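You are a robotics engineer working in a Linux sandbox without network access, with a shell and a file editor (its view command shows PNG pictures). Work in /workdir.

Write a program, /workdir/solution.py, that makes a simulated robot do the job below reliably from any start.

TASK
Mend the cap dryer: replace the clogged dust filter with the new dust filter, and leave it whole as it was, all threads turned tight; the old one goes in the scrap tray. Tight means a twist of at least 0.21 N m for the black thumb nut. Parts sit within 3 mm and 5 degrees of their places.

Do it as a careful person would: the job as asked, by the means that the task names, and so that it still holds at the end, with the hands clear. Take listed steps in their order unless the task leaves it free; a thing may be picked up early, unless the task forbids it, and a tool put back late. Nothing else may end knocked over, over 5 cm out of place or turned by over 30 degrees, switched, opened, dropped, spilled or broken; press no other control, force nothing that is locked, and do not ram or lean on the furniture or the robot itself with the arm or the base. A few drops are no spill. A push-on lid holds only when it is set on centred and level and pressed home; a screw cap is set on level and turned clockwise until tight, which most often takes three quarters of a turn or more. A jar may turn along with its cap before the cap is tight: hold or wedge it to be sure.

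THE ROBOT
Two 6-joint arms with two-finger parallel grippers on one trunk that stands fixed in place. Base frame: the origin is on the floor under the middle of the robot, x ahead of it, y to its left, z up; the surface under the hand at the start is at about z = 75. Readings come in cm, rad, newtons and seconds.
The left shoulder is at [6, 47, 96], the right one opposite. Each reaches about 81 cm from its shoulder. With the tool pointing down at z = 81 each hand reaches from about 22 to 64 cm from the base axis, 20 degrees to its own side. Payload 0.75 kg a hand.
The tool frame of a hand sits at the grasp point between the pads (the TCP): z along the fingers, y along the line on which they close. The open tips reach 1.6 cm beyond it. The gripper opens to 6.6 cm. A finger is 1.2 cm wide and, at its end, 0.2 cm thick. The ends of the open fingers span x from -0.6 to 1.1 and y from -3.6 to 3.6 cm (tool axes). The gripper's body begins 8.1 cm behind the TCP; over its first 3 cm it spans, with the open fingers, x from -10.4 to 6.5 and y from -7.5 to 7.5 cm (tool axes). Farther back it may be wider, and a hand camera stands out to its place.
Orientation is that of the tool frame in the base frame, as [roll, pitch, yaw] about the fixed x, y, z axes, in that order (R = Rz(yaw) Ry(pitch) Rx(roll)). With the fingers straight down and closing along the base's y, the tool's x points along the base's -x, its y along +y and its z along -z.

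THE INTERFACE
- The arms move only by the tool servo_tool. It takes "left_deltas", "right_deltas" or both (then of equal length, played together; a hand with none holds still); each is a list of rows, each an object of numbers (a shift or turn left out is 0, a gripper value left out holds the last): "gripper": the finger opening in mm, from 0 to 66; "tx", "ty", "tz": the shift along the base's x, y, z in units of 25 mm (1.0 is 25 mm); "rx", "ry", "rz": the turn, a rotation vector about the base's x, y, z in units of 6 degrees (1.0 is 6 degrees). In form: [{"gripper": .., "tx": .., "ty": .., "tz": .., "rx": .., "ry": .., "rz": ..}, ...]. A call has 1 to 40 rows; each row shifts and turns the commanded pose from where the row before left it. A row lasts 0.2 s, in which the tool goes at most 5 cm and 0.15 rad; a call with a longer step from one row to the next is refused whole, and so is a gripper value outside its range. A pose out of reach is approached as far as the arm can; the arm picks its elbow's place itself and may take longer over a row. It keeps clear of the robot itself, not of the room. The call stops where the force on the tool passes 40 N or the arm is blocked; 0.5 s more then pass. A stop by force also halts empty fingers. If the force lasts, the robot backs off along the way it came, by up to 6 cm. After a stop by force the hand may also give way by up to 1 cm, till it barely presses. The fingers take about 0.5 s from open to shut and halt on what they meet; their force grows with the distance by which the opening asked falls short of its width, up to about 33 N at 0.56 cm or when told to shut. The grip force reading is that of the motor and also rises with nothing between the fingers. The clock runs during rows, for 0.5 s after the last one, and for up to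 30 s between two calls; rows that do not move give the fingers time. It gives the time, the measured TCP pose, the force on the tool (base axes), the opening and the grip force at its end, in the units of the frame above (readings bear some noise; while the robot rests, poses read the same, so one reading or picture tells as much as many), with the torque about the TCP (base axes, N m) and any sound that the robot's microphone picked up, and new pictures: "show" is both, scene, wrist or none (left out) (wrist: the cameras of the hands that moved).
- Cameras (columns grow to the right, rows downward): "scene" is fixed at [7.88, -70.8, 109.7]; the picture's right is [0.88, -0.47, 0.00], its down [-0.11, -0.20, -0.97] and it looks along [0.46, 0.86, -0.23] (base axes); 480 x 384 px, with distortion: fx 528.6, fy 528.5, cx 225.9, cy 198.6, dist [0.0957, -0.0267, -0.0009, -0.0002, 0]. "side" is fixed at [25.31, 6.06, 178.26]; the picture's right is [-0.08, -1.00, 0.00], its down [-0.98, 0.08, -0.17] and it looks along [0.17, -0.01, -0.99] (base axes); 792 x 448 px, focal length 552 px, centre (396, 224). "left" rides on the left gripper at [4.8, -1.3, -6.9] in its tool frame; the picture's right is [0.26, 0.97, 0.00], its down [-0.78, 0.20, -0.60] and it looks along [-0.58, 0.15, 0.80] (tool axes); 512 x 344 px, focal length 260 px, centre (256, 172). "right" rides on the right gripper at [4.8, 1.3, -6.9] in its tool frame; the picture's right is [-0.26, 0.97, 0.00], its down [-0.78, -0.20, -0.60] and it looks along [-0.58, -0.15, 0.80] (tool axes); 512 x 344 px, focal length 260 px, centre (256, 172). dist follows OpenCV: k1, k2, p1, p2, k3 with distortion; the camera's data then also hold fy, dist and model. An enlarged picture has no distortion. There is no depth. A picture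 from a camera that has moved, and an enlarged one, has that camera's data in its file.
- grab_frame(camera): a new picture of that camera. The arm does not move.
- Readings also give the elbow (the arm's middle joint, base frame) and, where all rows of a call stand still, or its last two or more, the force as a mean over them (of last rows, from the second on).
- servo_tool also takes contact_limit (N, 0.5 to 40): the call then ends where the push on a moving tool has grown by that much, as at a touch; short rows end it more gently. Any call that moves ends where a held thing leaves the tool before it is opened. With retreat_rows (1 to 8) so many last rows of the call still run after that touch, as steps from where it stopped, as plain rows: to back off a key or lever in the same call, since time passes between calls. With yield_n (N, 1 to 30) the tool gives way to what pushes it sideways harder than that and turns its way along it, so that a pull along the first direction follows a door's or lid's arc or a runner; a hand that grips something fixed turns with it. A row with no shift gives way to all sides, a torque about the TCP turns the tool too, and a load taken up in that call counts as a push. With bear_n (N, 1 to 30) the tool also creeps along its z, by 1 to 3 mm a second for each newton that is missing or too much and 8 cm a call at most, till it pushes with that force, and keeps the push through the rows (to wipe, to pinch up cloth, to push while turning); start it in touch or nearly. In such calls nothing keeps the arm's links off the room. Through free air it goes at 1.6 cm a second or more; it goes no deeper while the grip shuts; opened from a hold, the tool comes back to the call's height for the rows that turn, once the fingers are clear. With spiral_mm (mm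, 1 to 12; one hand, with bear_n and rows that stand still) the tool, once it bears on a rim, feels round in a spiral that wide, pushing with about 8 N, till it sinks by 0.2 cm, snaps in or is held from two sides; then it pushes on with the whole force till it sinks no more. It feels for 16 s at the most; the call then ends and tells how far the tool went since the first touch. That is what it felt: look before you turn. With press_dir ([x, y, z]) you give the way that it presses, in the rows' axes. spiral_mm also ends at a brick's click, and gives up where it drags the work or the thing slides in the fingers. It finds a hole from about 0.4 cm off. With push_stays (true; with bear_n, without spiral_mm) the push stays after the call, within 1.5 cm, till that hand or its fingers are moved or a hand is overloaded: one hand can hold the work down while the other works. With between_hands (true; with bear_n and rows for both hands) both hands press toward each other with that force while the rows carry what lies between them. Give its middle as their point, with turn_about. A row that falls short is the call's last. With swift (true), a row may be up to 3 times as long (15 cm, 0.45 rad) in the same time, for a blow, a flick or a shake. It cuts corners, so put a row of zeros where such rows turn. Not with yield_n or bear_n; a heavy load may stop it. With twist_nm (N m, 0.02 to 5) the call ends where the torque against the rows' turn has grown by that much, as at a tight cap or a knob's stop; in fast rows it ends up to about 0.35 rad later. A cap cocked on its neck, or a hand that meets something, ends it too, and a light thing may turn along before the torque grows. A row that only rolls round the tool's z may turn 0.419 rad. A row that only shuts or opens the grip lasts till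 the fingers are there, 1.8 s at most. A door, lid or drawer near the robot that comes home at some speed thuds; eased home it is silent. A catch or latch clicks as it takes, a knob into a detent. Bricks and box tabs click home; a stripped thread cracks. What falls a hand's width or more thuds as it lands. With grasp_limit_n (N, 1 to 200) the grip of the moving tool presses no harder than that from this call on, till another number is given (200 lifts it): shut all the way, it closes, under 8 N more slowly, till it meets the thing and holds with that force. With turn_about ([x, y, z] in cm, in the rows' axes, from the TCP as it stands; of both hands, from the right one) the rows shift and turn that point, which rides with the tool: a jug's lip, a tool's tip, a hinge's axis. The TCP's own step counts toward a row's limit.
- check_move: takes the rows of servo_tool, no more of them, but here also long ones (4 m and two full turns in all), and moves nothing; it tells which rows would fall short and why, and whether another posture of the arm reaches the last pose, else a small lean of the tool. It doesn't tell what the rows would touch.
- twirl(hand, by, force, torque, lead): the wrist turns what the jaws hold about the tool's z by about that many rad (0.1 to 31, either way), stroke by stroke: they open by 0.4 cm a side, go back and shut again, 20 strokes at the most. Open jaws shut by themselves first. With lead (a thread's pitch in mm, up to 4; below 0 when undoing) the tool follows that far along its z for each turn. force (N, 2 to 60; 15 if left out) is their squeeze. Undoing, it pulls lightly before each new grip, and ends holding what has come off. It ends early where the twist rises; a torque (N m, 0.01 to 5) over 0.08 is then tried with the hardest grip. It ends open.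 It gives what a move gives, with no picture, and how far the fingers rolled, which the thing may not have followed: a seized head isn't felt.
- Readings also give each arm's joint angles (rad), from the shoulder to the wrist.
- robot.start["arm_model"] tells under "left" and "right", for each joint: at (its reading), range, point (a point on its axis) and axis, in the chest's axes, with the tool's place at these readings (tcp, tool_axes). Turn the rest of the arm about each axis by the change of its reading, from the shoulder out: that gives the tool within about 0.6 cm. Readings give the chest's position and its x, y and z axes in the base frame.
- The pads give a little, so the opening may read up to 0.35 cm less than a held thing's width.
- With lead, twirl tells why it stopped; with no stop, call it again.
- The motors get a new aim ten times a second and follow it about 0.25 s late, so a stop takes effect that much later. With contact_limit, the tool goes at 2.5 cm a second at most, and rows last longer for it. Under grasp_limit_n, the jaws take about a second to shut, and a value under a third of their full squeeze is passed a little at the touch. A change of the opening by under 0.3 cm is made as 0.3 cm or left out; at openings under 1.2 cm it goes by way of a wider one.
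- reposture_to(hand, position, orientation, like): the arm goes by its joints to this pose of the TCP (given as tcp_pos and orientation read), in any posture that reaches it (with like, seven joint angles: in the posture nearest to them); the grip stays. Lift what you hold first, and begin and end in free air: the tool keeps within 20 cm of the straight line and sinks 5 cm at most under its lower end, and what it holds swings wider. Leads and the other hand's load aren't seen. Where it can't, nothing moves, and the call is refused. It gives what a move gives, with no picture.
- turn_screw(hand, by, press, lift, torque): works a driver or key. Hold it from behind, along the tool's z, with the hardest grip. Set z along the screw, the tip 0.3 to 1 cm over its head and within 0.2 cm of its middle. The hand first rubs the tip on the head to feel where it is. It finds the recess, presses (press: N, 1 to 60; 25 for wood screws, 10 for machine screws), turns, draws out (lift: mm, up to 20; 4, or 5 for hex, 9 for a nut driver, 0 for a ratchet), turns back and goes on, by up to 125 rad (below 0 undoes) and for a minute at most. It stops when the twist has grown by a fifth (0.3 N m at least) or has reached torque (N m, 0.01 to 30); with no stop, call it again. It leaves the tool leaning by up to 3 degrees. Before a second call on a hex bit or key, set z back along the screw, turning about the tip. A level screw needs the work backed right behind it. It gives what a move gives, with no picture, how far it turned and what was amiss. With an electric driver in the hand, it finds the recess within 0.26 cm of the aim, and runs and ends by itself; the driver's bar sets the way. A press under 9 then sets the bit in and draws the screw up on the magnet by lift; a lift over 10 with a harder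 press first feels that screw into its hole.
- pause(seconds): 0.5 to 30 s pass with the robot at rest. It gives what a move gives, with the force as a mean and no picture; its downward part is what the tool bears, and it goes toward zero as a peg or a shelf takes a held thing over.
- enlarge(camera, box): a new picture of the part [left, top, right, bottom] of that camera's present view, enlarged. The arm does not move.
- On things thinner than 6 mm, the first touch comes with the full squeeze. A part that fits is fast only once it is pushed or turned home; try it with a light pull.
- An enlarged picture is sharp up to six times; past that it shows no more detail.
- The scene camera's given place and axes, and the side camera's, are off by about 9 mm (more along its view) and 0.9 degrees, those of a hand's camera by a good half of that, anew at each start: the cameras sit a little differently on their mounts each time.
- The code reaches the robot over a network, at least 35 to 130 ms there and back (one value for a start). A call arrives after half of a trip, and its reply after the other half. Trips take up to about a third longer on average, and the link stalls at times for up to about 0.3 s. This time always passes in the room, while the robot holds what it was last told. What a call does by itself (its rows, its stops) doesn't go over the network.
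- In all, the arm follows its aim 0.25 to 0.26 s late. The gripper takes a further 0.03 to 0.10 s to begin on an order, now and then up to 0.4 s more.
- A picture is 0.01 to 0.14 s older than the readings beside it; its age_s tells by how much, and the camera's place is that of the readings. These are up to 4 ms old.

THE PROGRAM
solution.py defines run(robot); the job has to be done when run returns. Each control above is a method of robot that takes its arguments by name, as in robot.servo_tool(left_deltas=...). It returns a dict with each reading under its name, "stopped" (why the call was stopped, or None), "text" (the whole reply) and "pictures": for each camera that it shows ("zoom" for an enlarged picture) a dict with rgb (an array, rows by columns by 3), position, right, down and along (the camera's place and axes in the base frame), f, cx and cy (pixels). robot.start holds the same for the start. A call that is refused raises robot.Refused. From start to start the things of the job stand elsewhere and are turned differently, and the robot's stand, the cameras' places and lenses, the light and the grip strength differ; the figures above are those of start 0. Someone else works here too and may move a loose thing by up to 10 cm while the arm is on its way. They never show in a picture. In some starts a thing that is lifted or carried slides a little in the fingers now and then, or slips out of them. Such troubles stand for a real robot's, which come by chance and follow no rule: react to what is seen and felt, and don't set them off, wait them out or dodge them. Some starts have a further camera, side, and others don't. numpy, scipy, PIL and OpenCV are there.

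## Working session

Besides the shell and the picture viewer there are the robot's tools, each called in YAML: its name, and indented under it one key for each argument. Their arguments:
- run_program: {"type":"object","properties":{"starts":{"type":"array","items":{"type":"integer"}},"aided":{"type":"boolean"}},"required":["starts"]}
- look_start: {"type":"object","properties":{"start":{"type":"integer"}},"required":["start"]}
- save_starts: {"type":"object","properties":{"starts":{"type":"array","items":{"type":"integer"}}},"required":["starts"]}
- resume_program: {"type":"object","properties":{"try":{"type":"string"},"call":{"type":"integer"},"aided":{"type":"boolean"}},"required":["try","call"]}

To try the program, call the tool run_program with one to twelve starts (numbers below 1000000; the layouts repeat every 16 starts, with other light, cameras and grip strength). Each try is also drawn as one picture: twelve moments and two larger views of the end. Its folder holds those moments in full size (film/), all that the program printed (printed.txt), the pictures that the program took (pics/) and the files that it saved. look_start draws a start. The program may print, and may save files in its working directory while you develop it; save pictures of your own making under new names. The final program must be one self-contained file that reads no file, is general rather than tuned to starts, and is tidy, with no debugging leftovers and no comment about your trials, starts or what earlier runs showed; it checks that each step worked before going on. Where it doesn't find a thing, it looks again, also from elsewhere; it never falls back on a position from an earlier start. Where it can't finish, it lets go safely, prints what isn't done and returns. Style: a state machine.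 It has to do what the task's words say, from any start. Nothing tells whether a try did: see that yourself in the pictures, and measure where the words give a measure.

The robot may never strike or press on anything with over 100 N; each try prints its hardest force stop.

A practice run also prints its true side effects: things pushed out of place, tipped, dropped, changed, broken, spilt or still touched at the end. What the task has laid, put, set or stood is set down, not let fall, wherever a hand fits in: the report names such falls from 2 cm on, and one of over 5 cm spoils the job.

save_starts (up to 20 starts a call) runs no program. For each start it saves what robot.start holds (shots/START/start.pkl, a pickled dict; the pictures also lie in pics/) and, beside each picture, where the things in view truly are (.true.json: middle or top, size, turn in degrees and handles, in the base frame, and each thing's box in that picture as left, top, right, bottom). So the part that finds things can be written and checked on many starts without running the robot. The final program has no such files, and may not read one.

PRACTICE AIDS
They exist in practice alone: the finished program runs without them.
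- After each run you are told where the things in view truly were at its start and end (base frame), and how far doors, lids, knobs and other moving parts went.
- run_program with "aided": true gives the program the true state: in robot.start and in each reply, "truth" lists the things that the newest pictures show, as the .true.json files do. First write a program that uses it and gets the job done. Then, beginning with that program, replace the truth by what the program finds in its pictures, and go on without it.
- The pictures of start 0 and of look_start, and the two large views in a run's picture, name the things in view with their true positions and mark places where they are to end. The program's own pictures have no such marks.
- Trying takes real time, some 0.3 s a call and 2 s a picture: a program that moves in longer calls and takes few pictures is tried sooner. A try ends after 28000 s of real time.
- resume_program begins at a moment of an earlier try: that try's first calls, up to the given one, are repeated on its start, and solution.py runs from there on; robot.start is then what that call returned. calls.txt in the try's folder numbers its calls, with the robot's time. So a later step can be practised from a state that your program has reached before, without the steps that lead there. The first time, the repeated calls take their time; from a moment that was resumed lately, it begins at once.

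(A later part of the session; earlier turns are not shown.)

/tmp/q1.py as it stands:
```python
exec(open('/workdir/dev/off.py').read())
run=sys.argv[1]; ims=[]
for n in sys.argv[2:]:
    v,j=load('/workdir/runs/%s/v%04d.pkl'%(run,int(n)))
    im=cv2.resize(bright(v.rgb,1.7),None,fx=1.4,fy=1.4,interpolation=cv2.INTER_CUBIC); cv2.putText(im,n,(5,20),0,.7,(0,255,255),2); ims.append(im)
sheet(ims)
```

```bash
cd /workdir; cat src/j_job.py
```

```text
# ---------------------------------------------------------------- the job

TIGHT = 0.21        # N m, as the task asks
TIGHT_AIM = 0.36    # well above that, as the reading isn't exact
PATIENCE = 20       # how many troubles are put up with
LOOKOUTS = ((40, 16), (45, -8), (34, 26), (48, -18), (48, 12), (32, 0))
# the looks for a lost part: how far from its last place in x and y, from what height, and within what radius
SEARCHES = [(0.0, 0.0, 24.0, 11.0), (0.0, 0.0, 30.0, 14.0), (0.0, 0.0, 38.0, 28.0)] + [
    (far * math.cos(a), far * math.sin(a), 26.0, 12.0) for far, count in ((14, 6), (28, 12)) for a in around(count)]


class State(enum.Enum):
    """Each state is run by the method of Job with its name, which gives the next state."""

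    (SURVEY, CHOOSE, UNSCREW, DRAW_OFF, LOOK_ROUND, PLAN, MAKE_ROOM, APPROACH, GRASP, LIFT, CARRY, SET_DOWN, PEEK,
     SEAT, RELEASE, SCREW, HAUL_BACK, TIGHTEN, RECOVER, BACK_OFF, SEARCH, GIVE_UP, FINISH, END) = range(24)


def teal_spots(view):
    """Pixels in the middle of the view's teal patches, the largest first."""
    mask = ((view.tones[..., 1] < -2.0) & (view.tones[..., 2] < -0.8)).astype(np.uint8)
    _, _, stats, middles = cv2.connectedComponentsWithStats(mask)
    areas = stats[1:, cv2.CC_STAT_AREA]
    return [middles[1 + k] + 0.5 for k in np.argsort(-areas)[:4] if areas[k] > 60]


def is_red(warmth, purple):
    return (warmth > 2.0) & (purple > 0.9)


def is_wood(warmth, purple):
    return (warmth - 2 * purple > 0.5) & (purple < 0.5)


def levelled(T, z=BOARD_TOP):
    return upright(T[0, 3], T[1, 3], z, yaw_of(T))


class Job:
    def __init__(self, robot):
        self.robot, self.arms = robot, [Arm(robot, "left"), Arm(robot, "right")]
        self.belief = Belief(self.arms)
        self.bench = bench = Bench(self.belief)
        self.planner = Planner(bench, self.arms)
        outer = [bench.cage, *bench.nuts, bench.hood, bench.guard, bench.charcoal]
        self.steps = ([(part, Site.BOARD) for part in outer] + [(bench.clogged, Site.TRAY)]
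                      + [(part, Site.DRYER) for part in [bench.fresh] + outer[::-1]])
        self.state, self.troubles, self.last_trouble, self.stops = State.SURVEY, 0, "", 0
        self.arm = self.arms[1]
        self.hold = self.site = self.taker = self.target = self.stroke = self.anchor = self.droop = self.home = None
        self.creep, self.hauls = np.eye(4), 0   # how the strokes have moved the dryer from its home

    def run(self):
        while self.state is not State.END:
            try:
                self.state = getattr(self, self.state.name.lower())()
            except (Trouble, self.robot.Refused) as trouble:
                self.note(trouble)
                self.state = State.RECOVER
            if self.troubles >= PATIENCE and self.state in (State.RECOVER, State.PLAN):
                self.state = State.GIVE_UP

    def note(self, trouble):
        self.troubles, self.last_trouble = self.troubles + 1, str(trouble)

    @property
    def part(self):
        return self.steps[0][0]

    # ------------------------------------------------------------ moving about

    def travel(self, goal, opening=None):
        arm, holding = self.arm, self.steps and self.part.site is Site.HAND
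        load = (self.part, self.hold) if holding else ()
        for T in self.planner.route(arm, goal, max(arm.opening, opening or 0), *load):
            way = arm.miss(T)
            if holding and -way[2] > max(2.0, norm(way[:2])):
                arm.descend(T)
            else:
                arm.go(T, 2.0 if holding else 3.0, opening)

    def rest(self):
        self.travel(shift(28, 42 * self.arm.side, BOARD_TOP + 34) @ pointing_down(math.pi, 0.1))

    def use(self, arm):
        if self.arm is not arm:
            self.rest()
        self.arm = arm

    def look_from_above(self, point, height, used, either_arm=False):
        if either_arm and point[1] * self.arm.side < -13:
            self.use(self.arms[self.arm is self.arms[0]])
        used.append(self.planner.viewpoint(self.arm, np.array([point[0], point[1], BOARD_TOP]), height, used))
        self.travel(used[-1], WIDE_OPEN)
        if not self.arm.calibrated:
            self.arm.calibrate()
        return self.arm.look()

    # ------------------------------------------------------------ seeing

    def sight_dryer(self, view, radius=0.0, turns=(0.0,), but=None, insist=False):
        """Gives how many edge samples of the dryer showed. With insist, it has to show unless it is mostly hidden."""
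        solids, others = self.bench.dryer_model(but)
        if self.part.site is Site.HAND:
            others.append(Placed(self.part.solids, self.arm.T @ self.hold))
        seen = self.belief.sight(self.arm, view, solids, others, radius, turns)
        if insist and not seen and len(view.outline(Placed(solids, self.bench.dryer), others)) > 1.3 * GOOD_VIEW:
            raise Trouble("the dryer isn't where it was")
        return seen

    def find_dryer(self, view):
        """Find the dryer for the first time, by its base and by the teal knob of its cage."""
        bench, fits = self.bench, []
        solids = [BASE] + [Placed(part.solids, part.seat) for part in (bench.cage, bench.hood, *bench.nuts)]
        knob = bench.cage.seat[2, 3] + bench.cage.top - 0.5
        starts = scan(view, [BASE], shift(*view.on_level(AIM_PIXEL, BOARD_TOP)), 22.0, HALF_ROUND, keep=5)
        for pixel in teal_spots(view):
            guess = shift(*view.on_level(pixel, BOARD_TOP + knob)[:2], BOARD_TOP)
            starts += [nudged(start, np.r_[0, 0, 0, np.cross(UP, twist_between(start, guess)[:3]) / knob])
                       for start in scan(view, [BASE], guess, 3.5, HALF_ROUND, keep=3)]
        for start in starts:
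            spread = self.belief.spread_at(self.arm, start[:3, 3]) + spread_of(0.6, 0.6, 0.2, 0.01, 0.01, 0.05)
            near = locate(view, solids, start, spread_of(0.3, 0.3, 0.4, 0.04, 0.04, 0.05))[0]
            fits.append(fit_edges(view, solids, near.T, levelled(near.T), spread))
        best = max(fits, key=lambda fit: fit.merit, default=None)
        if best and best.holds(0.5, 120):
            self.belief.dryer = levelled(best.T)
            if not self.belief.take_in(self.arm, view, solids, (), best.T):
                self.belief.dryer = None

    def find_loose(self, view, part, guess, radius):
        """The fit of a part that lies within radius of guess, or None."""
        bench = self.bench
        spread = spread_of(0.5, 0.5, 0.35, 0.03, 0.03, 0.1)
        fits = [fit for fit in locate(view, part.solids, guess, spread, bench.screens(part), radius, part.turns)
                if bench.could_lie(part, fit.T)]
        if fits and part is self.part and fits[0].holds(0.3, 12) and not fits[0].holds(0.8):
            fits[0] = self.try_tilts(view, fits[0])
        share, merit = (0.5, 0.0) if radius < 5 else (0.62, 13.0)
        return next((fit for fit in fits if fit.holds(share) and fit.merit > merit), None)

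    def try_tilts(self, view, fit):
        """A clearly better fit of the part as leaning on something, or else the fit as it is."""
        part, middle = self.part, shift(z=self.part.hull[0].top / 2)
        starts = shift(z=0.3) @ fit.T @ middle @ spin("z", around(6)) @ spin("y", 0.35) @ spin("z", -around(6))
        spread, screens = spread_of(0.4, 0.4, 0.3, 0.12, 0.12, 0.1), self.bench.screens(part)
        best = max((locate(view, part.solids, T, spread, screens)[0] for T in starts @ inv(middle)),
                   key=lambda fit: fit.merit)
        return best if best.holds(0.75, 25) and best.merit > 1.3 * fit.merit and tilt_of(best.T) > TILTED else fit

    def find_on_seat(self, view, part, rises=(0.0,)):
        """Whether the view shows the part on or over its seat. If it doesn't sit right there, it counts as astray."""
        seat, spread = self.bench.dryer @ part.seat, spread_of(0.3, 0.3, 0.3, 0.04, 0.04, 0.05)
        fit = max((locate(view, part.solids, shift(z=rise) @ seat, spread, self.bench.screens(part), 0.8)[0]
                   for rise in rises), key=lambda fit: fit.merit)
        off = twist_between(seat, fit.T)
        if not fit.holds(0.5) or fit.merit < 9 or off[2] < -0.7:
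            return False
        right = norm(off[:2]) < part.leeway and abs(off[2]) < 0.35 and norm(off[3:5]) < 0.08
        part.site, part.pose = Site.DRYER if right or part.threaded else Site.ASTRAY, fit.T
        return True

    def find_bulky_parts(self, view):
        """Bring the places of the waiting hood and cage up to date. Gives those of them that the view shows."""
        found = []
        for part in (self.bench.hood, self.bench.cage):
            for radius in (1.5, 11.0) if part.site is Site.BOARD and part is not self.part else ():
                fit = self.find_loose(view, part, levelled(part.pose), radius)
                if fit and fit.holds(0.5, 60):
                    part.pose = fit.T
                    found.append(part)
                    break
        return found

    def hood_offset(self, view):
        """How far the hood stands beside the middle of the base, as far as the view shows it."""
        bench, hood = self.bench, self.bench.hood
        seen = self.sight_dryer(view, 1.5, but=hood)
        spread = spread_of(0.15, 0.15, 0.1, 0.01, 0.01, 0.02)
        fit = fit_edges(view, hood.solids, bench.pose_of(hood), bench.pose_of(hood), spread, bench.screens(hood))
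        return np.clip((inv(bench.dryer) @ fit.T if seen and fit.holds(0.5, 60) else hood.seat)[:2, 3], -0.2, 0.2)

    def find_tray(self, views, guess, radius):
        others = [Placed(part.hull, self.bench.pose_of(part)) for part in self.bench.standing()]
        if self.part.site is Site.HAND:
            others.append(Placed(self.part.hull, self.arm.T @ self.hold))
        tray, cover = find_patch(views, is_red, TRAY[0].half[:2], levelled(guess, BOARD_TOP + 2), radius,
                                 wrap(HALF_ROUND[:9], math.pi / 2), others)
        if cover > 0.4:
            self.bench.tray = levelled(tray)
        return cover > 0.4

    def find_board(self, views):
        things = [Placed([BASE], self.bench.dryer), Placed(Cage.hull, self.bench.pose_of(self.bench.cage))]
        board, cover = find_patch(views, is_wood, BOARD_HALF, shift(42, 5, BOARD_TOP), 18.0,
                                  span(-0.12, 0.12, 0.02), things)
        return board if cover > 0.3 else None

    def tray_has_moved(self, view, distance):
        before = self.bench.tray
        if not self.find_tray([view], before, 12.0):
            self.arm.go(self.planner.above(self.arm, self.arm.T, 14.0, self.arm.opening), 1.5)
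            if not self.find_tray([self.arm.look()], before, 16.0):
                raise Trouble("the tray isn't where it was")
            return True
        return norm((self.bench.tray - before)[:2, 3]) > distance

    def observe(self, radius, view=None):
        """Look at the part where it lies. Gives how far it is from where it was thought to be."""
        part, before, view = self.part, self.bench.pose_of(self.part), view or self.arm.look()
        if part.site is Site.DRYER:
            found = self.sight_dryer(view, radius)
        else:
            found = self.find_loose(view, part, levelled(before) if part.site is Site.BOARD else before, radius)
            if found:
                part.pose, part.site = found.T, Site.ASTRAY if tilt_of(found.T) > TILTED else part.site
        if not found:
            raise Trouble("the %s isn't where it was" % part.name)
        moved = twist_between(before, self.bench.pose_of(part))
        return norm(moved[:3]) + 8 * abs(moved[5])

    def inspect_hold(self):
        """Look at how the part sits in the fingers, and give the view."""
        arm, part, view = self.arm, self.part, self.arm.look()
        if abs(arm.opening - part.width) > 0.45:
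            raise Trouble("the %s isn't in the fingers" % part.name)
        held, across = arm.T @ self.hold, arm.T[:3, 1]
        swing = np.r_[np.cross(across, held[:3, 3] - apply(arm.T, PADS)), across]
        spread = spread_of(0.25, 0.25, 0.25, 0.02, 0.02, 0.06) + np.outer(swing, swing) * 0.12 ** 2
        best = locate(view, part.solids, held, spread, radius=0.8)[0]
        for angle in (0.15, -0.15, 0.3, -0.3, 0.5, -0.5):
            if best.share < 0.6:
                swung = arm.T @ shift(*PADS) @ spin("y", angle) @ shift(*-PADS) @ self.hold
                best = max(best, locate(view, part.solids, swung, spread, radius=0.8)[0], key=lambda fit: fit.merit)
        if not best.holds(0.4, 15):
            raise Trouble("the %s can't be made out in the fingers" % part.name)
        self.hold = inv(arm.T) @ best.T
        return view

    # ------------------------------------------------------------ states: taking stock

    def survey(self):
        """Look about till both hands have seen the dryer, and the board, the tray and the new filter are found."""
        bench, views, used, sighted = self.bench, {}, {arm: [] for arm in self.arms}, set()
        for arm in self.arms:
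            arm.go(self.planner.raised(arm, arm.T, BOARD_TOP + 30)[1], 2.0)
        for k, point in enumerate(LOOKOUTS * 2):
            self.use(self.arms[k % 2])
            for _ in range(2):
                aim = point if bench.dryer is None or self.arm in sighted else bench.dryer[:2, 3]
                view = self.look_from_above(aim, 38.0, used[self.arm])
                views[view] = self.arm
                if bench.dryer is None:
                    self.find_dryer(view)
                if bench.dryer is not None and self.sight_dryer(view, 3.0) and self.arm.calibrated:
                    sighted.add(self.arm)
            for view, arm in views.items():
                arm.place_view(view)
            if len(sighted) == 2 and self.take_stock(views):
                return State.CHOOSE
        self.last_trouble = "the dryer, the new filter or the tray can't be found"
        return State.GIVE_UP

    def take_stock(self, views):
        bench, board = self.bench, self.find_board(views)
        if board is None or not self.find_tray(views, board, 34.0):
            return False
        fits = list(filter(None, (self.find_loose(view, bench.fresh, board, 32.0) for view in views)))
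        if fits:
            bench.fresh.pose = max(fits, key=lambda fit: fit.merit).T
            bench.board, bench.fresh.site = board, Site.BOARD
        return bool(fits)

    def choose(self):
        part, site = self.steps[0]
        on_stud = isinstance(part, Nut) and part.site is Site.DRYER
        if part.site is site and (not on_stud or part.tight):
            self.steps, self.hauls = self.steps[1:], 0
            return State.CHOOSE if self.steps else State.FINISH
        if on_stud:
            return State.SCREW if site is Site.DRYER else State.UNSCREW
        return State.LOOK_ROUND

    def look_round(self):
        """See to the hood: the close views don't show it, and it is tall enough to be in the gripper's way."""
< truncated lines 286-452 >
...:
        arm, part = self.arm, self.part
        arm.grip(part.gape)
        arm.go(shift(z=part.top - part.grip + 1.0) @ arm.T, 0.5)

    def release(self):
        part, arm = self.part, self.arm
        part.site, part.pose = self.site, arm.T @ self.hold
        self.let_go()
        arm.go(self.planner.above(arm, arm.T, 2.0, part.gape), 1.5)
        view = arm.look()
        if part.site is not Site.DRYER:
            self.observe(1.5, view)
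            if part.site is Site.TRAY:
                self.find_tray([view], self.bench.tray, 12.0)
                part.site = self.bench.site_at(part.pose)
        elif not (self.sight_dryer(view, 1.5, but=part) and self.find_on_seat(view, part)):
            raise Trouble("the %s doesn't show on its seat" % part.name)
        elif part.site is Site.ASTRAY:
            part.leeway += 0.03
            self.note("the %s doesn't sit right" % part.name)
        return State.CHOOSE

    # ------------------------------------------------------------ states: the nuts

    def stroke_pose(self, roll=0.0, rise=0.0):
        """The tool round the nut, rolled from mid-stroke and raised by so much."""
        return shift(z=rise) @ self.bench.pose_of(self.part) @ self.stroke @ spin("z", roll)

    def straddle(self):
        """Bring the open fingers round the nut."""
        arm, self.stroke = self.planner.strokes(self.part, self.arm)
        self.use(arm)
        self.travel(self.planner.above(arm, self.stroke_pose(), 4.0, NUT_GAPE), NUT_GAPE)
        self.observe(3.0)
        arm.go(self.planner.above(arm, self.stroke_pose(), 1.8, NUT_GAPE), 1.0)
        self.observe(1.0)
        arm.align(self.stroke_pose(rise=1.3), 0.2, 2)
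        arm.descend(self.stroke_pose(rise=0.2))
        self.part.wound, self.stops, self.anchor, self.droop = False, 0, None, 0.2
        self.home = self.bench.dryer @ inv(self.creep)

    def see_nut(self):
        """Look where the strokes have left the dryer, and how high the nut stands on its stud."""
        nut, bench, view = self.part, self.bench, self.arm.look()
        self.belief.loosen(0.2, 0.02)
        seen = self.sight_dryer(view, 1.2, but=nut)
        spread = spread_of(0.12, 0.12, 0.15, 0.01, 0.01, 0.01)
        fit = locate(view, nut.solids, bench.pose_of(nut), spread, bench.screens(nut))[0]
        if not (seen and fit.holds(0.4, 15)):
            raise Trouble("the %s doesn't show on its stud" % nut.name)
        nut.seen_at((inv(bench.dryer) @ fit.T)[2, 3])
        self.creep = inv(self.home) @ bench.dryer

    def centre_on_nut(self, roll, play=0.0):
        """Stand round the nut, and give that pose. Within play the hand keeps to its first place.

        The strokes draw the nut onto the hand's axis, so a hand that always followed would walk off with the dryer.
        """
        for _ in range(2):
            self.see_nut()
            tool = self.stroke_pose(roll)
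            self.anchor = self.stroke_pose() if self.anchor is None else self.anchor
            back = (self.anchor - self.stroke_pose())[:2, 3]
            tool = shift(*back * min(1.0, play / max(norm(back), 0.01))) @ tool
            miss = self.arm.miss(tool)
            if not play or norm(miss[:3]) > 0.3 or norm(miss[3:]) > 0.05:
                self.arm.align(tool, 0.1, 3)
            if norm(miss[3:]) < 0.2:
                break
        return tool

    def wind(self, sweep, count=4, force=LIGHT_GRIP, play=0.4, keep_hold=False):
        """Give the nut some strokes, clockwise if sweep is positive. Gives whether they all ran."""
        nut, tool = self.part, self.centre_on_nut(-sweep / 2, play)
        aim = shift(z=0.5 * self.droop - 0.3 if keep_hold else self.droop) @ tool   # to lift, it is gripped low
        stopped = self.arm.strokes(aim, count, sweep, NUT_GAPE, force, keep_hold)
        nut.wound, self.stops = True, self.stops + 1 if stopped else 0
        if self.stops > 2:
            raise Trouble(stopped)
        if stopped:
            self.arm.grip(NUT_GAPE)
        if sweep < 0 or not stopped:   # in doubt the nut counts as looser
            nut.turns_out -= count * sweep / SWEEP / 8
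        if not (stopped or keep_hold):
            self.droop = np.clip(self.droop + 0.5 * self.arm.miss(tool)[2], -0.2, 0.6)
        return not stopped

    def leave_nut(self):
        self.see_nut()
        self.arm.align(self.stroke_pose(), 0.2, 1)
        self.arm.go(self.stroke_pose(rise=1.5), 0.5)

    def way_home(self):
        return ((self.home - self.bench.dryer) @ self.part.seat)[:3, 3] * (1, 1, 0)

    def has_crept(self):
        """Whether the nut's end of the dryer is far from home, while the nut is fit to draw it by."""
        nut = self.part
        holds = nut.turns_out > 0.5 and (nut.turns_out < 4.0 or nut.rise < 0.28)
        return norm(self.way_home()) > 2.0 and holds and self.hauls < 3

    def haul_back(self):
        nut, arm = self.part, self.arm
        self.hauls += 1
        for _ in range(4):
            tool, way = self.centre_on_nut(0.0), self.way_home()
            # a little upwards, as a dryer that is pressed down takes its board along
            goal = shift(*unit(way) * min(norm(way) - 0.3, 1.6) + 0.5 * UP) @ tool
            if norm(way) < 1.1 or not np.isfinite(arm.chain.strain(arm.chain.solve(goal))):
                break
            arm.grip(0.0, 2 * LIGHT_GRIP)
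            start = arm.T
            arm.pull(goal, 3)
            arm.feel_slack()
            arm.go(shift(z=(start - arm.T)[2, 3]) @ arm.T, 0.5)
            arm.grip(NUT_GAPE)
            self.belief.dragged(nut.seat[0, 3], (arm.T - start)[:3, 3] * (1, 1, 0))
        self.leave_nut()
        return State.CHOOSE

    def unscrew(self):
        nut = self.part
        self.straddle()
        if nut.rise < 0.1 or nut.tight:
            self.wind(-SWEEP / 2, 3, FIRM_GRIP, 0.0)
        nut.tight, start = False, nut.turns_out
        while nut.turns_out < Nut.thread_turns - (0.9 if nut.rise > 0.35 else -2.0):
            if nut.turns_out > start + 3 and nut.rise < 0.12:
                nut.turns_out, nut.tight = 0.0, True
                raise Trouble("the %s doesn't turn" % nut.name)
            self.wind(-SWEEP)
            if self.has_crept():
                return State.HAUL_BACK
        return State.DRAW_OFF

    def draw_off(self):
        """One more stroke, and a try to lift the nut: once it is loose, a new grip could knock it off its stud."""
        nut, arm, bench = self.part, self.arm, self.bench
        if nut.turns_out > Nut.thread_turns + 5:
            nut.turns_out = Nut.thread_turns - 1.0
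            raise Trouble("the %s doesn't come off" % nut.name)
        if not self.wind(-SWEEP, 1, play=0.3, keep_hold=True):
            return State.DRAW_OFF
        if arm.miss(self.stroke_pose(-SWEEP / 2))[2] < -0.45:   # it would slip out of so high a grip
            return self.swing_back()
        arm.grip(0.0, 2 * LIGHT_GRIP)
        if abs(arm.opening - nut.width) > 0.45:
            raise Trouble("the fingers missed the %s" % nut.name)
        start, self.hold = arm.T, inv(arm.T) @ bench.pose_of(nut)
        if not self.comes_off():
            return self.swing_back()
        nut.lies_at(Site.HAND, bench.pose_of(nut))
        self.site, self.taker = Site.BOARD, arm
        arm.grip(0.0)
        arm.go(shift(z=bench.lift_from(nut, nut.pose, Site.DRYER)) @ start, 0.5)
        self.inspect_hold()
        return State.CARRY

    def swing_back(self):
        self.arm.play([STILL] + [self.arm.roll(SWEEP / 2)] * 2, NUT_GAPE)
        return State.DRAW_OFF

    def comes_off(self):
        """Lift the held nut a little. If it is caught on its stud, lower it again."""
        arm, start = self.arm, self.arm.T
        self.belief.loosen(0.2, 0.02)
        for rise in (1.2, 2.3):
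            arm.pull(shift(z=rise) @ start, 2)
            if self.dryer_hangs():
                arm.feel_slack()
                arm.go(start, 0.5)
                return False
        return True

    def dryer_hangs(self):
        """Whether the lifted nut has taken its end of the dryer along."""
        nut, dryer, view = self.part, self.bench.dryer, self.arm.look()
        solids, others = self.bench.dryer_model(but=nut)
        others = [other for other in others if other.solids is not nut.solids]
        others.append(Placed(nut.solids, self.arm.T @ self.hold))
        far, rise = -math.copysign(BASE.half[0], nut.seat[0, 3]), (others[-1].T - dryer @ nut.seat)[2, 3]
        spread = self.belief.prediction(self.arm)[1] + spread_of(0.3, 0.3, 0.1, 0.01, 0.01, 0.03)
        tilts = spin("y", np.array([0.0, 0.5, 0.9]) * rise / (far - nut.seat[0, 3]))
        fit = max((locate(view, solids, T, spread, others)[0] for T in dryer @ shift(far) @ tilts @ shift(-far)),
                  key=lambda fit: fit.merit)
        if not fit.holds(0.4) or self.arm.force[2] < -10.0:
            return self.arm.force[2] < -7.0
        return ((fit.T - dryer) @ nut.seat)[2, 3] > 0.45 * rise

    def screw(self):
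        nut = self.part
        self.straddle()
        if not nut.threaded:
            nut.threaded = True
            for count in (1, 3):
                self.wind(SWEEP, count, play=0.0)
        while nut.turns_out > 0.5:
            if nut.rise > Nut.pitch * nut.turns_out + 0.35:
                return self.start_nut_anew()
            if self.has_crept():
                return State.HAUL_BACK
            if not self.wind(SWEEP) and nut.turns_out < 1:
                break
        return State.TIGHTEN

    def start_nut_anew(self):
        nut = self.part
        self.note("the %s doesn't run down its stud" % nut.name)
        nut.turns_out, nut.tight = min(nut.rise / Nut.pitch, Nut.thread_turns) - 1.0, True
        self.steps.insert(0, (nut, Site.BOARD))
        self.leave_nut()
        return State.CHOOSE

    def wrench(self):
        """Grip the nut hard and turn it in small steps till it is tight.

        Gives the highest twist of the first steps: in the later ones, the leaning fingers strain against the stud.
        """
        arm = self.arm
        self.centre_on_nut(-SWEEP / 2)
        arm.play([arm.roll(0.06)] * 2)
        friction, twists = max(arm.twist, 0.03), [0.0]
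        arm.grip(0.0)
        while len(twists) < 14 and twists[-1] < TIGHT_AIM and arm.opening > Nut.width - 0.15:
            if arm.play([arm.roll(0.05)]):
                break
            twists.append(arm.twist - friction)
        arm.grip(NUT_GAPE)
        return max(twists[:9])

    def tighten(self):
        """Wrench the nut till it has twice proved tight; strokes on a tight nut would drag the dryer along."""
        nut, twists, before = self.part, [0.0], self.bench.dryer
        for _ in range(16):
            twists.append(self.wrench())
            if sorted(twists)[-2] > TIGHT + 0.07 or abs(twist_between(before, self.bench.dryer)[5]) > 0.12:
                break
            if twists[-1] < 0.08 and nut.rise > 0.25:
                self.wind(SWEEP)
        self.see_nut()
        if nut.rise > 0.35:
            return self.start_nut_anew()
        self.leave_nut()
        if max(twists) < TIGHT + 0.03:
            raise Trouble("the %s isn't tight yet" % nut.name)
        nut.tight = True
        return State.CHOOSE

    # ------------------------------------------------------------ states: when something has gone wrong

    def recover(self):
        part, arm = self.part, self.arm
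        if self.bench.board is None:
            return State.SURVEY
        if part.site is Site.HAND:
            part.pose = arm.T @ self.hold
            if abs(arm.opening - part.width) < 0.45:
                return State.BACK_OFF
            part.site = Site.ASTRAY
        arm.grip(max(arm.opening, part.gape))
        arm.move(self.planner.above(arm, arm.T, part.top - part.grip + 2.0, part.gape), 0.5)
        return State.SEARCH

    def back_off(self):
        """Raise the held part for another try. Now and then it is put on the board first, to be gripped anew."""
        part, arm, bench, start = self.part, self.arm, self.bench, self.arm.T
        off = (part.pose - bench.dryer @ part.seat)[:3, 3]
        if isinstance(part, Nut) and norm(off[:2]) < 1.5 and off[2] < 1.0 and not self.comes_off():
            self.site = Site.DRYER
            return State.RELEASE
        rise = bench.lift_from(part, part.pose, Site.DRYER) if norm(off[:2]) < 1.5 else 1.5
        arm.go(shift(z=min(rise, max(1.0, BOARD_TOP + part.clear - part.pose[2, 3]))) @ start, 0.5)
        if self.troubles % 3 == 0:
            self.site = Site.BOARD
        self.inspect_hold()
        return State.CARRY

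    def search(self):
        part, bench, used = self.part, self.bench, []
        last = bench.pose_of(part)
        for k, (x, y, height, radius) in enumerate(SEARCHES):
            spot = shift(x, y) @ last
            if bench.margin_at(spot[:3, 3]) < -4.0:
                continue
            height = max(height, last[2, 3] - BOARD_TOP + part.top + 14)
            view = self.look_from_above(spot[:2, 3], height, used if k < 3 else [], either_arm=True)
            seen = self.sight_dryer(view, 11.0, Hood.turns, but=part)
            self.find_bulky_parts(view)
            if seen and part.site in (Site.DRYER, Site.ASTRAY) and self.find_on_seat(view, part, (0.0, 1.5)):
                return State.CHOOSE
            for level in () if part.threaded and k < 2 else (BOARD_TOP, BOARD_TOP + BASE_TOP):
                fit = self.find_loose(view, part, levelled(spot, level), radius)
                if fit:
                    self.find_tray([view], bench.tray, 12.0)
                    part.lies_at(bench.site_at(fit.T), fit.T)
                    return State.CHOOSE
        self.last_trouble = "the %s can't be found" % part.name
        return State.GIVE_UP

    def give_up(self):
        left = ["%s to the %s" % (part.name, site.name.lower()) for part, site in self.steps]
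        print("Stopped, because %s. Not done: %s." % (self.last_trouble, "; ".join(left)))
        try:
            if self.part.site is Site.HAND:
                self.site, self.taker = Site.BOARD, self.arm
                self.carry()
                self.arm.descend(shift(z=0.8) @ self.target @ inv(self.hold))
        except (Trouble, self.robot.Refused):
            pass
        try:
            if self.part.site is Site.HAND:
                for _ in range(3):
                    self.arm.press_down(2.0)
                self.part.site, self.part.pose = Site.ASTRAY, self.arm.T @ self.hold
            self.let_go()
            self.rest()
        except (Trouble, self.robot.Refused):
            pass
        return State.END

    def finish(self):
        print("The new dust filter is in, the dryer is whole with both nuts tight, and the old filter is in the tray.")
        try:
            self.rest()
        except (Trouble, self.robot.Refused):
            pass
        return State.END


def run(robot):
    Job(robot).run()
```

```bash
cd /workdir; cat src/h_parts.py; python3 /tmp/q1.py 052_start241 198 201 204 211 216 219
```

```text
# ---------------------------------------------------------------- the dryer's parts, and what stands round them

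HEADINGS = around(24)
HALF_ROUND = around(36)[:18]   # the base and the hood look the same turned half round

PLATFORM = (17.3, 83.7)   # x and z of the front edge of the robot's own stand
BOARD_TOP = 75.8
BOARD_HALF = np.array([17.5, 32.0])
TRAY = [Box(6.25, 6.25, 0.0, 2.5)]
TRAY_FLOOR = 0.4
TILTED = 0.12   # a part that tilts more leans on something

STUD_X = 8.2
BASE_TOP = 5.5
BASE = Box(10.5, 5.75, 0.25, BASE_TOP, 0.7)
POST = Cylinder(0.37, 5.5, 11.5, drawn="")
STUDS = {x: Cylinder(0.3, 5.5, 7.0, x, "st") for x in (-STUD_X, STUD_X)}


class Site(enum.Enum):
    DRYER, BOARD, TRAY, HAND, ASTRAY = range(5)


class Part:
    """A part that is gripped across an upright round handle, width wide, at the height grip above its foot.

    Coming down to its seat, its foot is free of the dryer down to clear and meets a pin or a hole at entry.
    On the board it takes up about the radius bulk.
    yaw_cost is that of seating it turned to another of the HEADINGS than it came with.
    """

    round, yaw_cost = True, 0.5
    turns = (0.0,)   # at which to look for it when it may have been moved
    leeway = 0.3     # how far beside its seat it may seem to sit
    drift = 0.15     # as it begins to press, the soft arm slides the part twice so far away from its shoulder
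    guide = 0.0      # the height above its foot of the hole or pin that finds the seat
    threaded = False
    shifted = False  # whether it has had to make room

    def __init__(self, name, seat_x, seat_z):
        self.name, self.seat = name, shift(seat_x, 0.0, seat_z)
        self.site, self.pose = Site.DRYER, None

    @property
    def gape(self):
        return self.width + 1.6

    def lies_at(self, site, T):
        """The part is off the dryer."""
        self.site, self.pose = site, T


class Disc(Part):
    width, entry, clear, bulk = 2.08, 11.5, 13.0, 4.5

    def __init__(self, name, seat_z, thickness, inner):
        super().__init__(name, 0.0, seat_z)
        self.grip, self.top = thickness + 0.85, thickness + 1.3
        self.hull = [Cylinder(3.585, 0.0, thickness), Cylinder(1.1, thickness, self.top, drawn="ts")]
        self.solids = self.hull + [Ring(inner, thickness), Ring(0.44, self.top)]


class Hood(Part):
    round, yaw_cost, turns = False, math.inf, wrap(HALF_ROUND, math.pi)
    width, grip, top, entry, clear, bulk = 3.45, 11.2, 13.5, 7.2, 13.0, 7.0
    hull = [Cylinder(4.17, 0.0, 7.0), Cylinder(1.8, 7.0, 12.7, drawn="sb"), Cylinder(1.55, 12.7, 13.5, drawn="t"),
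            Box(9.68, 1.5, 0.0, 0.5, top_only=True)]
    solids = hull + [Ring(1.38, 13.5), Ring(0.37, 0.5, STUD_X), Ring(0.37, 0.5, -STUD_X)]


class Cage(Part):
    yaw_cost, turns, leeway = np.tile((1.5, math.inf), 12), np.radians([0, -7.5, 7.5, 15]), 0.14
    width, grip, top, entry, clear, bulk, guide = 2.01, 6.8, 7.8, 15.2, 20.3, 8.5, 4.5
    hull = [Cylinder(7.7, 0.0, 2.5), Cylinder(6.3, 2.5, 4.6), Cylinder(4.2, 4.6, 5.95), Cylinder(1.04, 5.95, 7.75)]
    solids = [Ring(7.68, 0.6), Ring(7.23, 0.6), Cylinder(2.18, 5.5, 5.97, drawn="t"), hull[-1],
              Ribs(12, zip((7.4, 7.22, 6.67, 5.8, 4.64, 3.25, 1.69), (0.55, 1.74, 2.87, 3.88, 4.73, 5.38, 5.78)), 0.26)]


class Nut(Part):
    yaw_cost, drift = 0.0, 0.25
    width, grip, top, entry, clear, bulk = 2.5, 1.0, 1.4, 7.2, 9.5, 2.5
    hull = [Cylinder(1.37, 0.35, 1.4)]
    solids = hull + [Ring(0.33, 1.4)]
    tight_z, pitch, thread_turns = 6.0, 0.1, 6.2

    def __init__(self, name, seat_x):
        super().__init__(name, seat_x, self.tight_z)
        self.threaded = self.tight = True
        self.turns_out, self.height_error, self.wound = 0.0, 0.0, False

    @property
    def rise(self):
        """How far it stands above its tight place."""
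        return self.seat[2, 3] - self.tight_z

    def seen_at(self, z):
        """Take in a measured height. Till the nut is wound, that only tells the error of the view."""
        if not self.wound:
            self.height_error = z - self.seat[2, 3]
        self.seat = shift(self.seat[0, 3], 0.0, self.tight_z + np.clip(z - self.height_error - self.tight_z, 0.0, 0.7))

    def lies_at(self, site, T):
        super().lies_at(site, T)
        self.threaded, self.tight, self.turns_out = False, False, self.thread_turns
        self.seat = shift(self.seat[0, 3], 0.0, self.tight_z + self.pitch * self.thread_turns)


class Bench:
    """Where everything is."""

    def __init__(self, belief):
        self.belief, self.board, self.tray = belief, None, None
        self.bad_spots = []   # where a part couldn't be set down
        self.cage, self.hood = Cage("dome cage", 0.0, 13.4), Hood("air hood", 0.0, 5.5)
        self.nuts = [Nut("first thumb nut", -STUD_X), Nut("second thumb nut", STUD_X)]
        self.guard, self.charcoal = Disc("filter guard", 10.0, 0.4, 3.25), Disc("charcoal filter", 8.0, 0.7, 3.36)
        self.clogged, self.fresh = Disc("clogged dust filter", 5.5, 1.2, 3.36), Disc("new dust filter", 5.5, 1.2, 3.36)
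        self.fresh.site = None
        self.parts = [self.cage, *self.nuts, self.hood, self.guard, self.charcoal, self.clogged, self.fresh]

    @property
    def dryer(self):
        return self.belief.dryer

    def pose_of(self, part):
        return self.dryer @ part.seat if part.site is Site.DRYER else part.pose

    def site_at(self, T):
        """Where a loose part at the pose T is."""
        if T[2, 3] > BOARD_TOP + 4 or tilt_of(T) > TILTED:
            return Site.ASTRAY
        return Site.TRAY if np.abs(apply(inv(self.tray), T[:3, 3])[:2]).max() < 3.2 else Site.BOARD

    def lift_from(self, part, T, site):
        """How far the part has to rise from the pose T to be free."""
        if site is Site.DRYER or (site is Site.ASTRAY and T[2, 3] > BOARD_TOP + 4):
            return max(2.5, self.dryer[2, 3] + part.clear - T[2, 3])
        return 5.0 if site is Site.TRAY or tilt_of(T) > TILTED else 2.5

    def could_lie(self, part, T):
        """Whether the part could lie at the pose T: over the dryer, on a free place of the board or under the cage."""
        if T[2, 3] > BOARD_TOP + 4:
            return (np.abs(apply(inv(self.dryer), T[:3, 3])[:2]) < BASE.half[:2] + 1.0).all()
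        if isinstance(part, Nut) and self.cage.site is Site.BOARD and 2.5 < norm((T - self.cage.pose)[:2, 3]) < 7.0:
            return True
        room = min(thing.distance(T[:3, 3] + 0.3 * UP) for thing in self.obstacles(part, tray=False))
        return room > 0.8 * part.hull[0].radius

    def standing(self, but=None):
        return [part for part in self.parts if part.site not in (None, Site.HAND) and part is not but]

    def screens(self, but=None):
        """What may hide a thing from a camera."""
        return [Placed([BASE], self.dryer)] + [Placed(p.solids, self.pose_of(p)) for p in self.standing(but)]

    def dryer_model(self, but=None):
        """The solids by which the dryer is known in a picture, and the things that only hide it."""
        outer = [p for p in (self.cage, self.hood, *self.nuts) if p.site is Site.DRYER and p is not but]
        studs = [STUDS[nut.seat[0, 3]] for nut in self.nuts if nut.site is not Site.DRYER]
        return ([BASE, *studs] + [Placed(p.solids, p.seat) for p in outer],
                [Placed(p.solids, self.pose_of(p)) for p in self.standing() if p not in outer])

    def obstacles(self, but=None, tray=True):
        things = [Placed([BASE, POST, *STUDS.values()], self.dryer)]
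        things += [Placed(part.hull, self.pose_of(part)) for part in self.standing(but)]
        return things + ([Placed(TRAY, self.tray)] if tray else [])

    def surroundings(self, points):
        """The distance from each point to the robot's platform, and to where boxes or a leaflet may stand."""
        x, y, z = np.moveaxis(apply(inv(self.board), points), -1, 0)
        return np.minimum.reduce([corner_distance(points[..., 0] - PLATFORM[0], points[..., 2] - PLATFORM[1]),
                                  corner_distance(BOARD_HALF[1] + 2.0 - np.abs(y), z - 10.6),
                                  corner_distance(BOARD_HALF[0] + 3.5 + 0.25 * z - x, z - 26.0)])

    def room_at(self, points, but=None, tray=True):
        """The distance from each point to the nearest thing."""
        if self.board is None:
            return points[..., 2] - (BOARD_TOP + 23.0)
        return np.minimum.reduce([points[..., 2] - BOARD_TOP, self.surroundings(points)]
                                 + [thing.distance(points) for thing in self.obstacles(but, tray)])

    def margin_at(self, points):
        """How far each point lies within the board's edge."""
        return (BOARD_HALF - np.abs(apply(inv(self.board), points)[..., :2])).min(axis=-1)
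```

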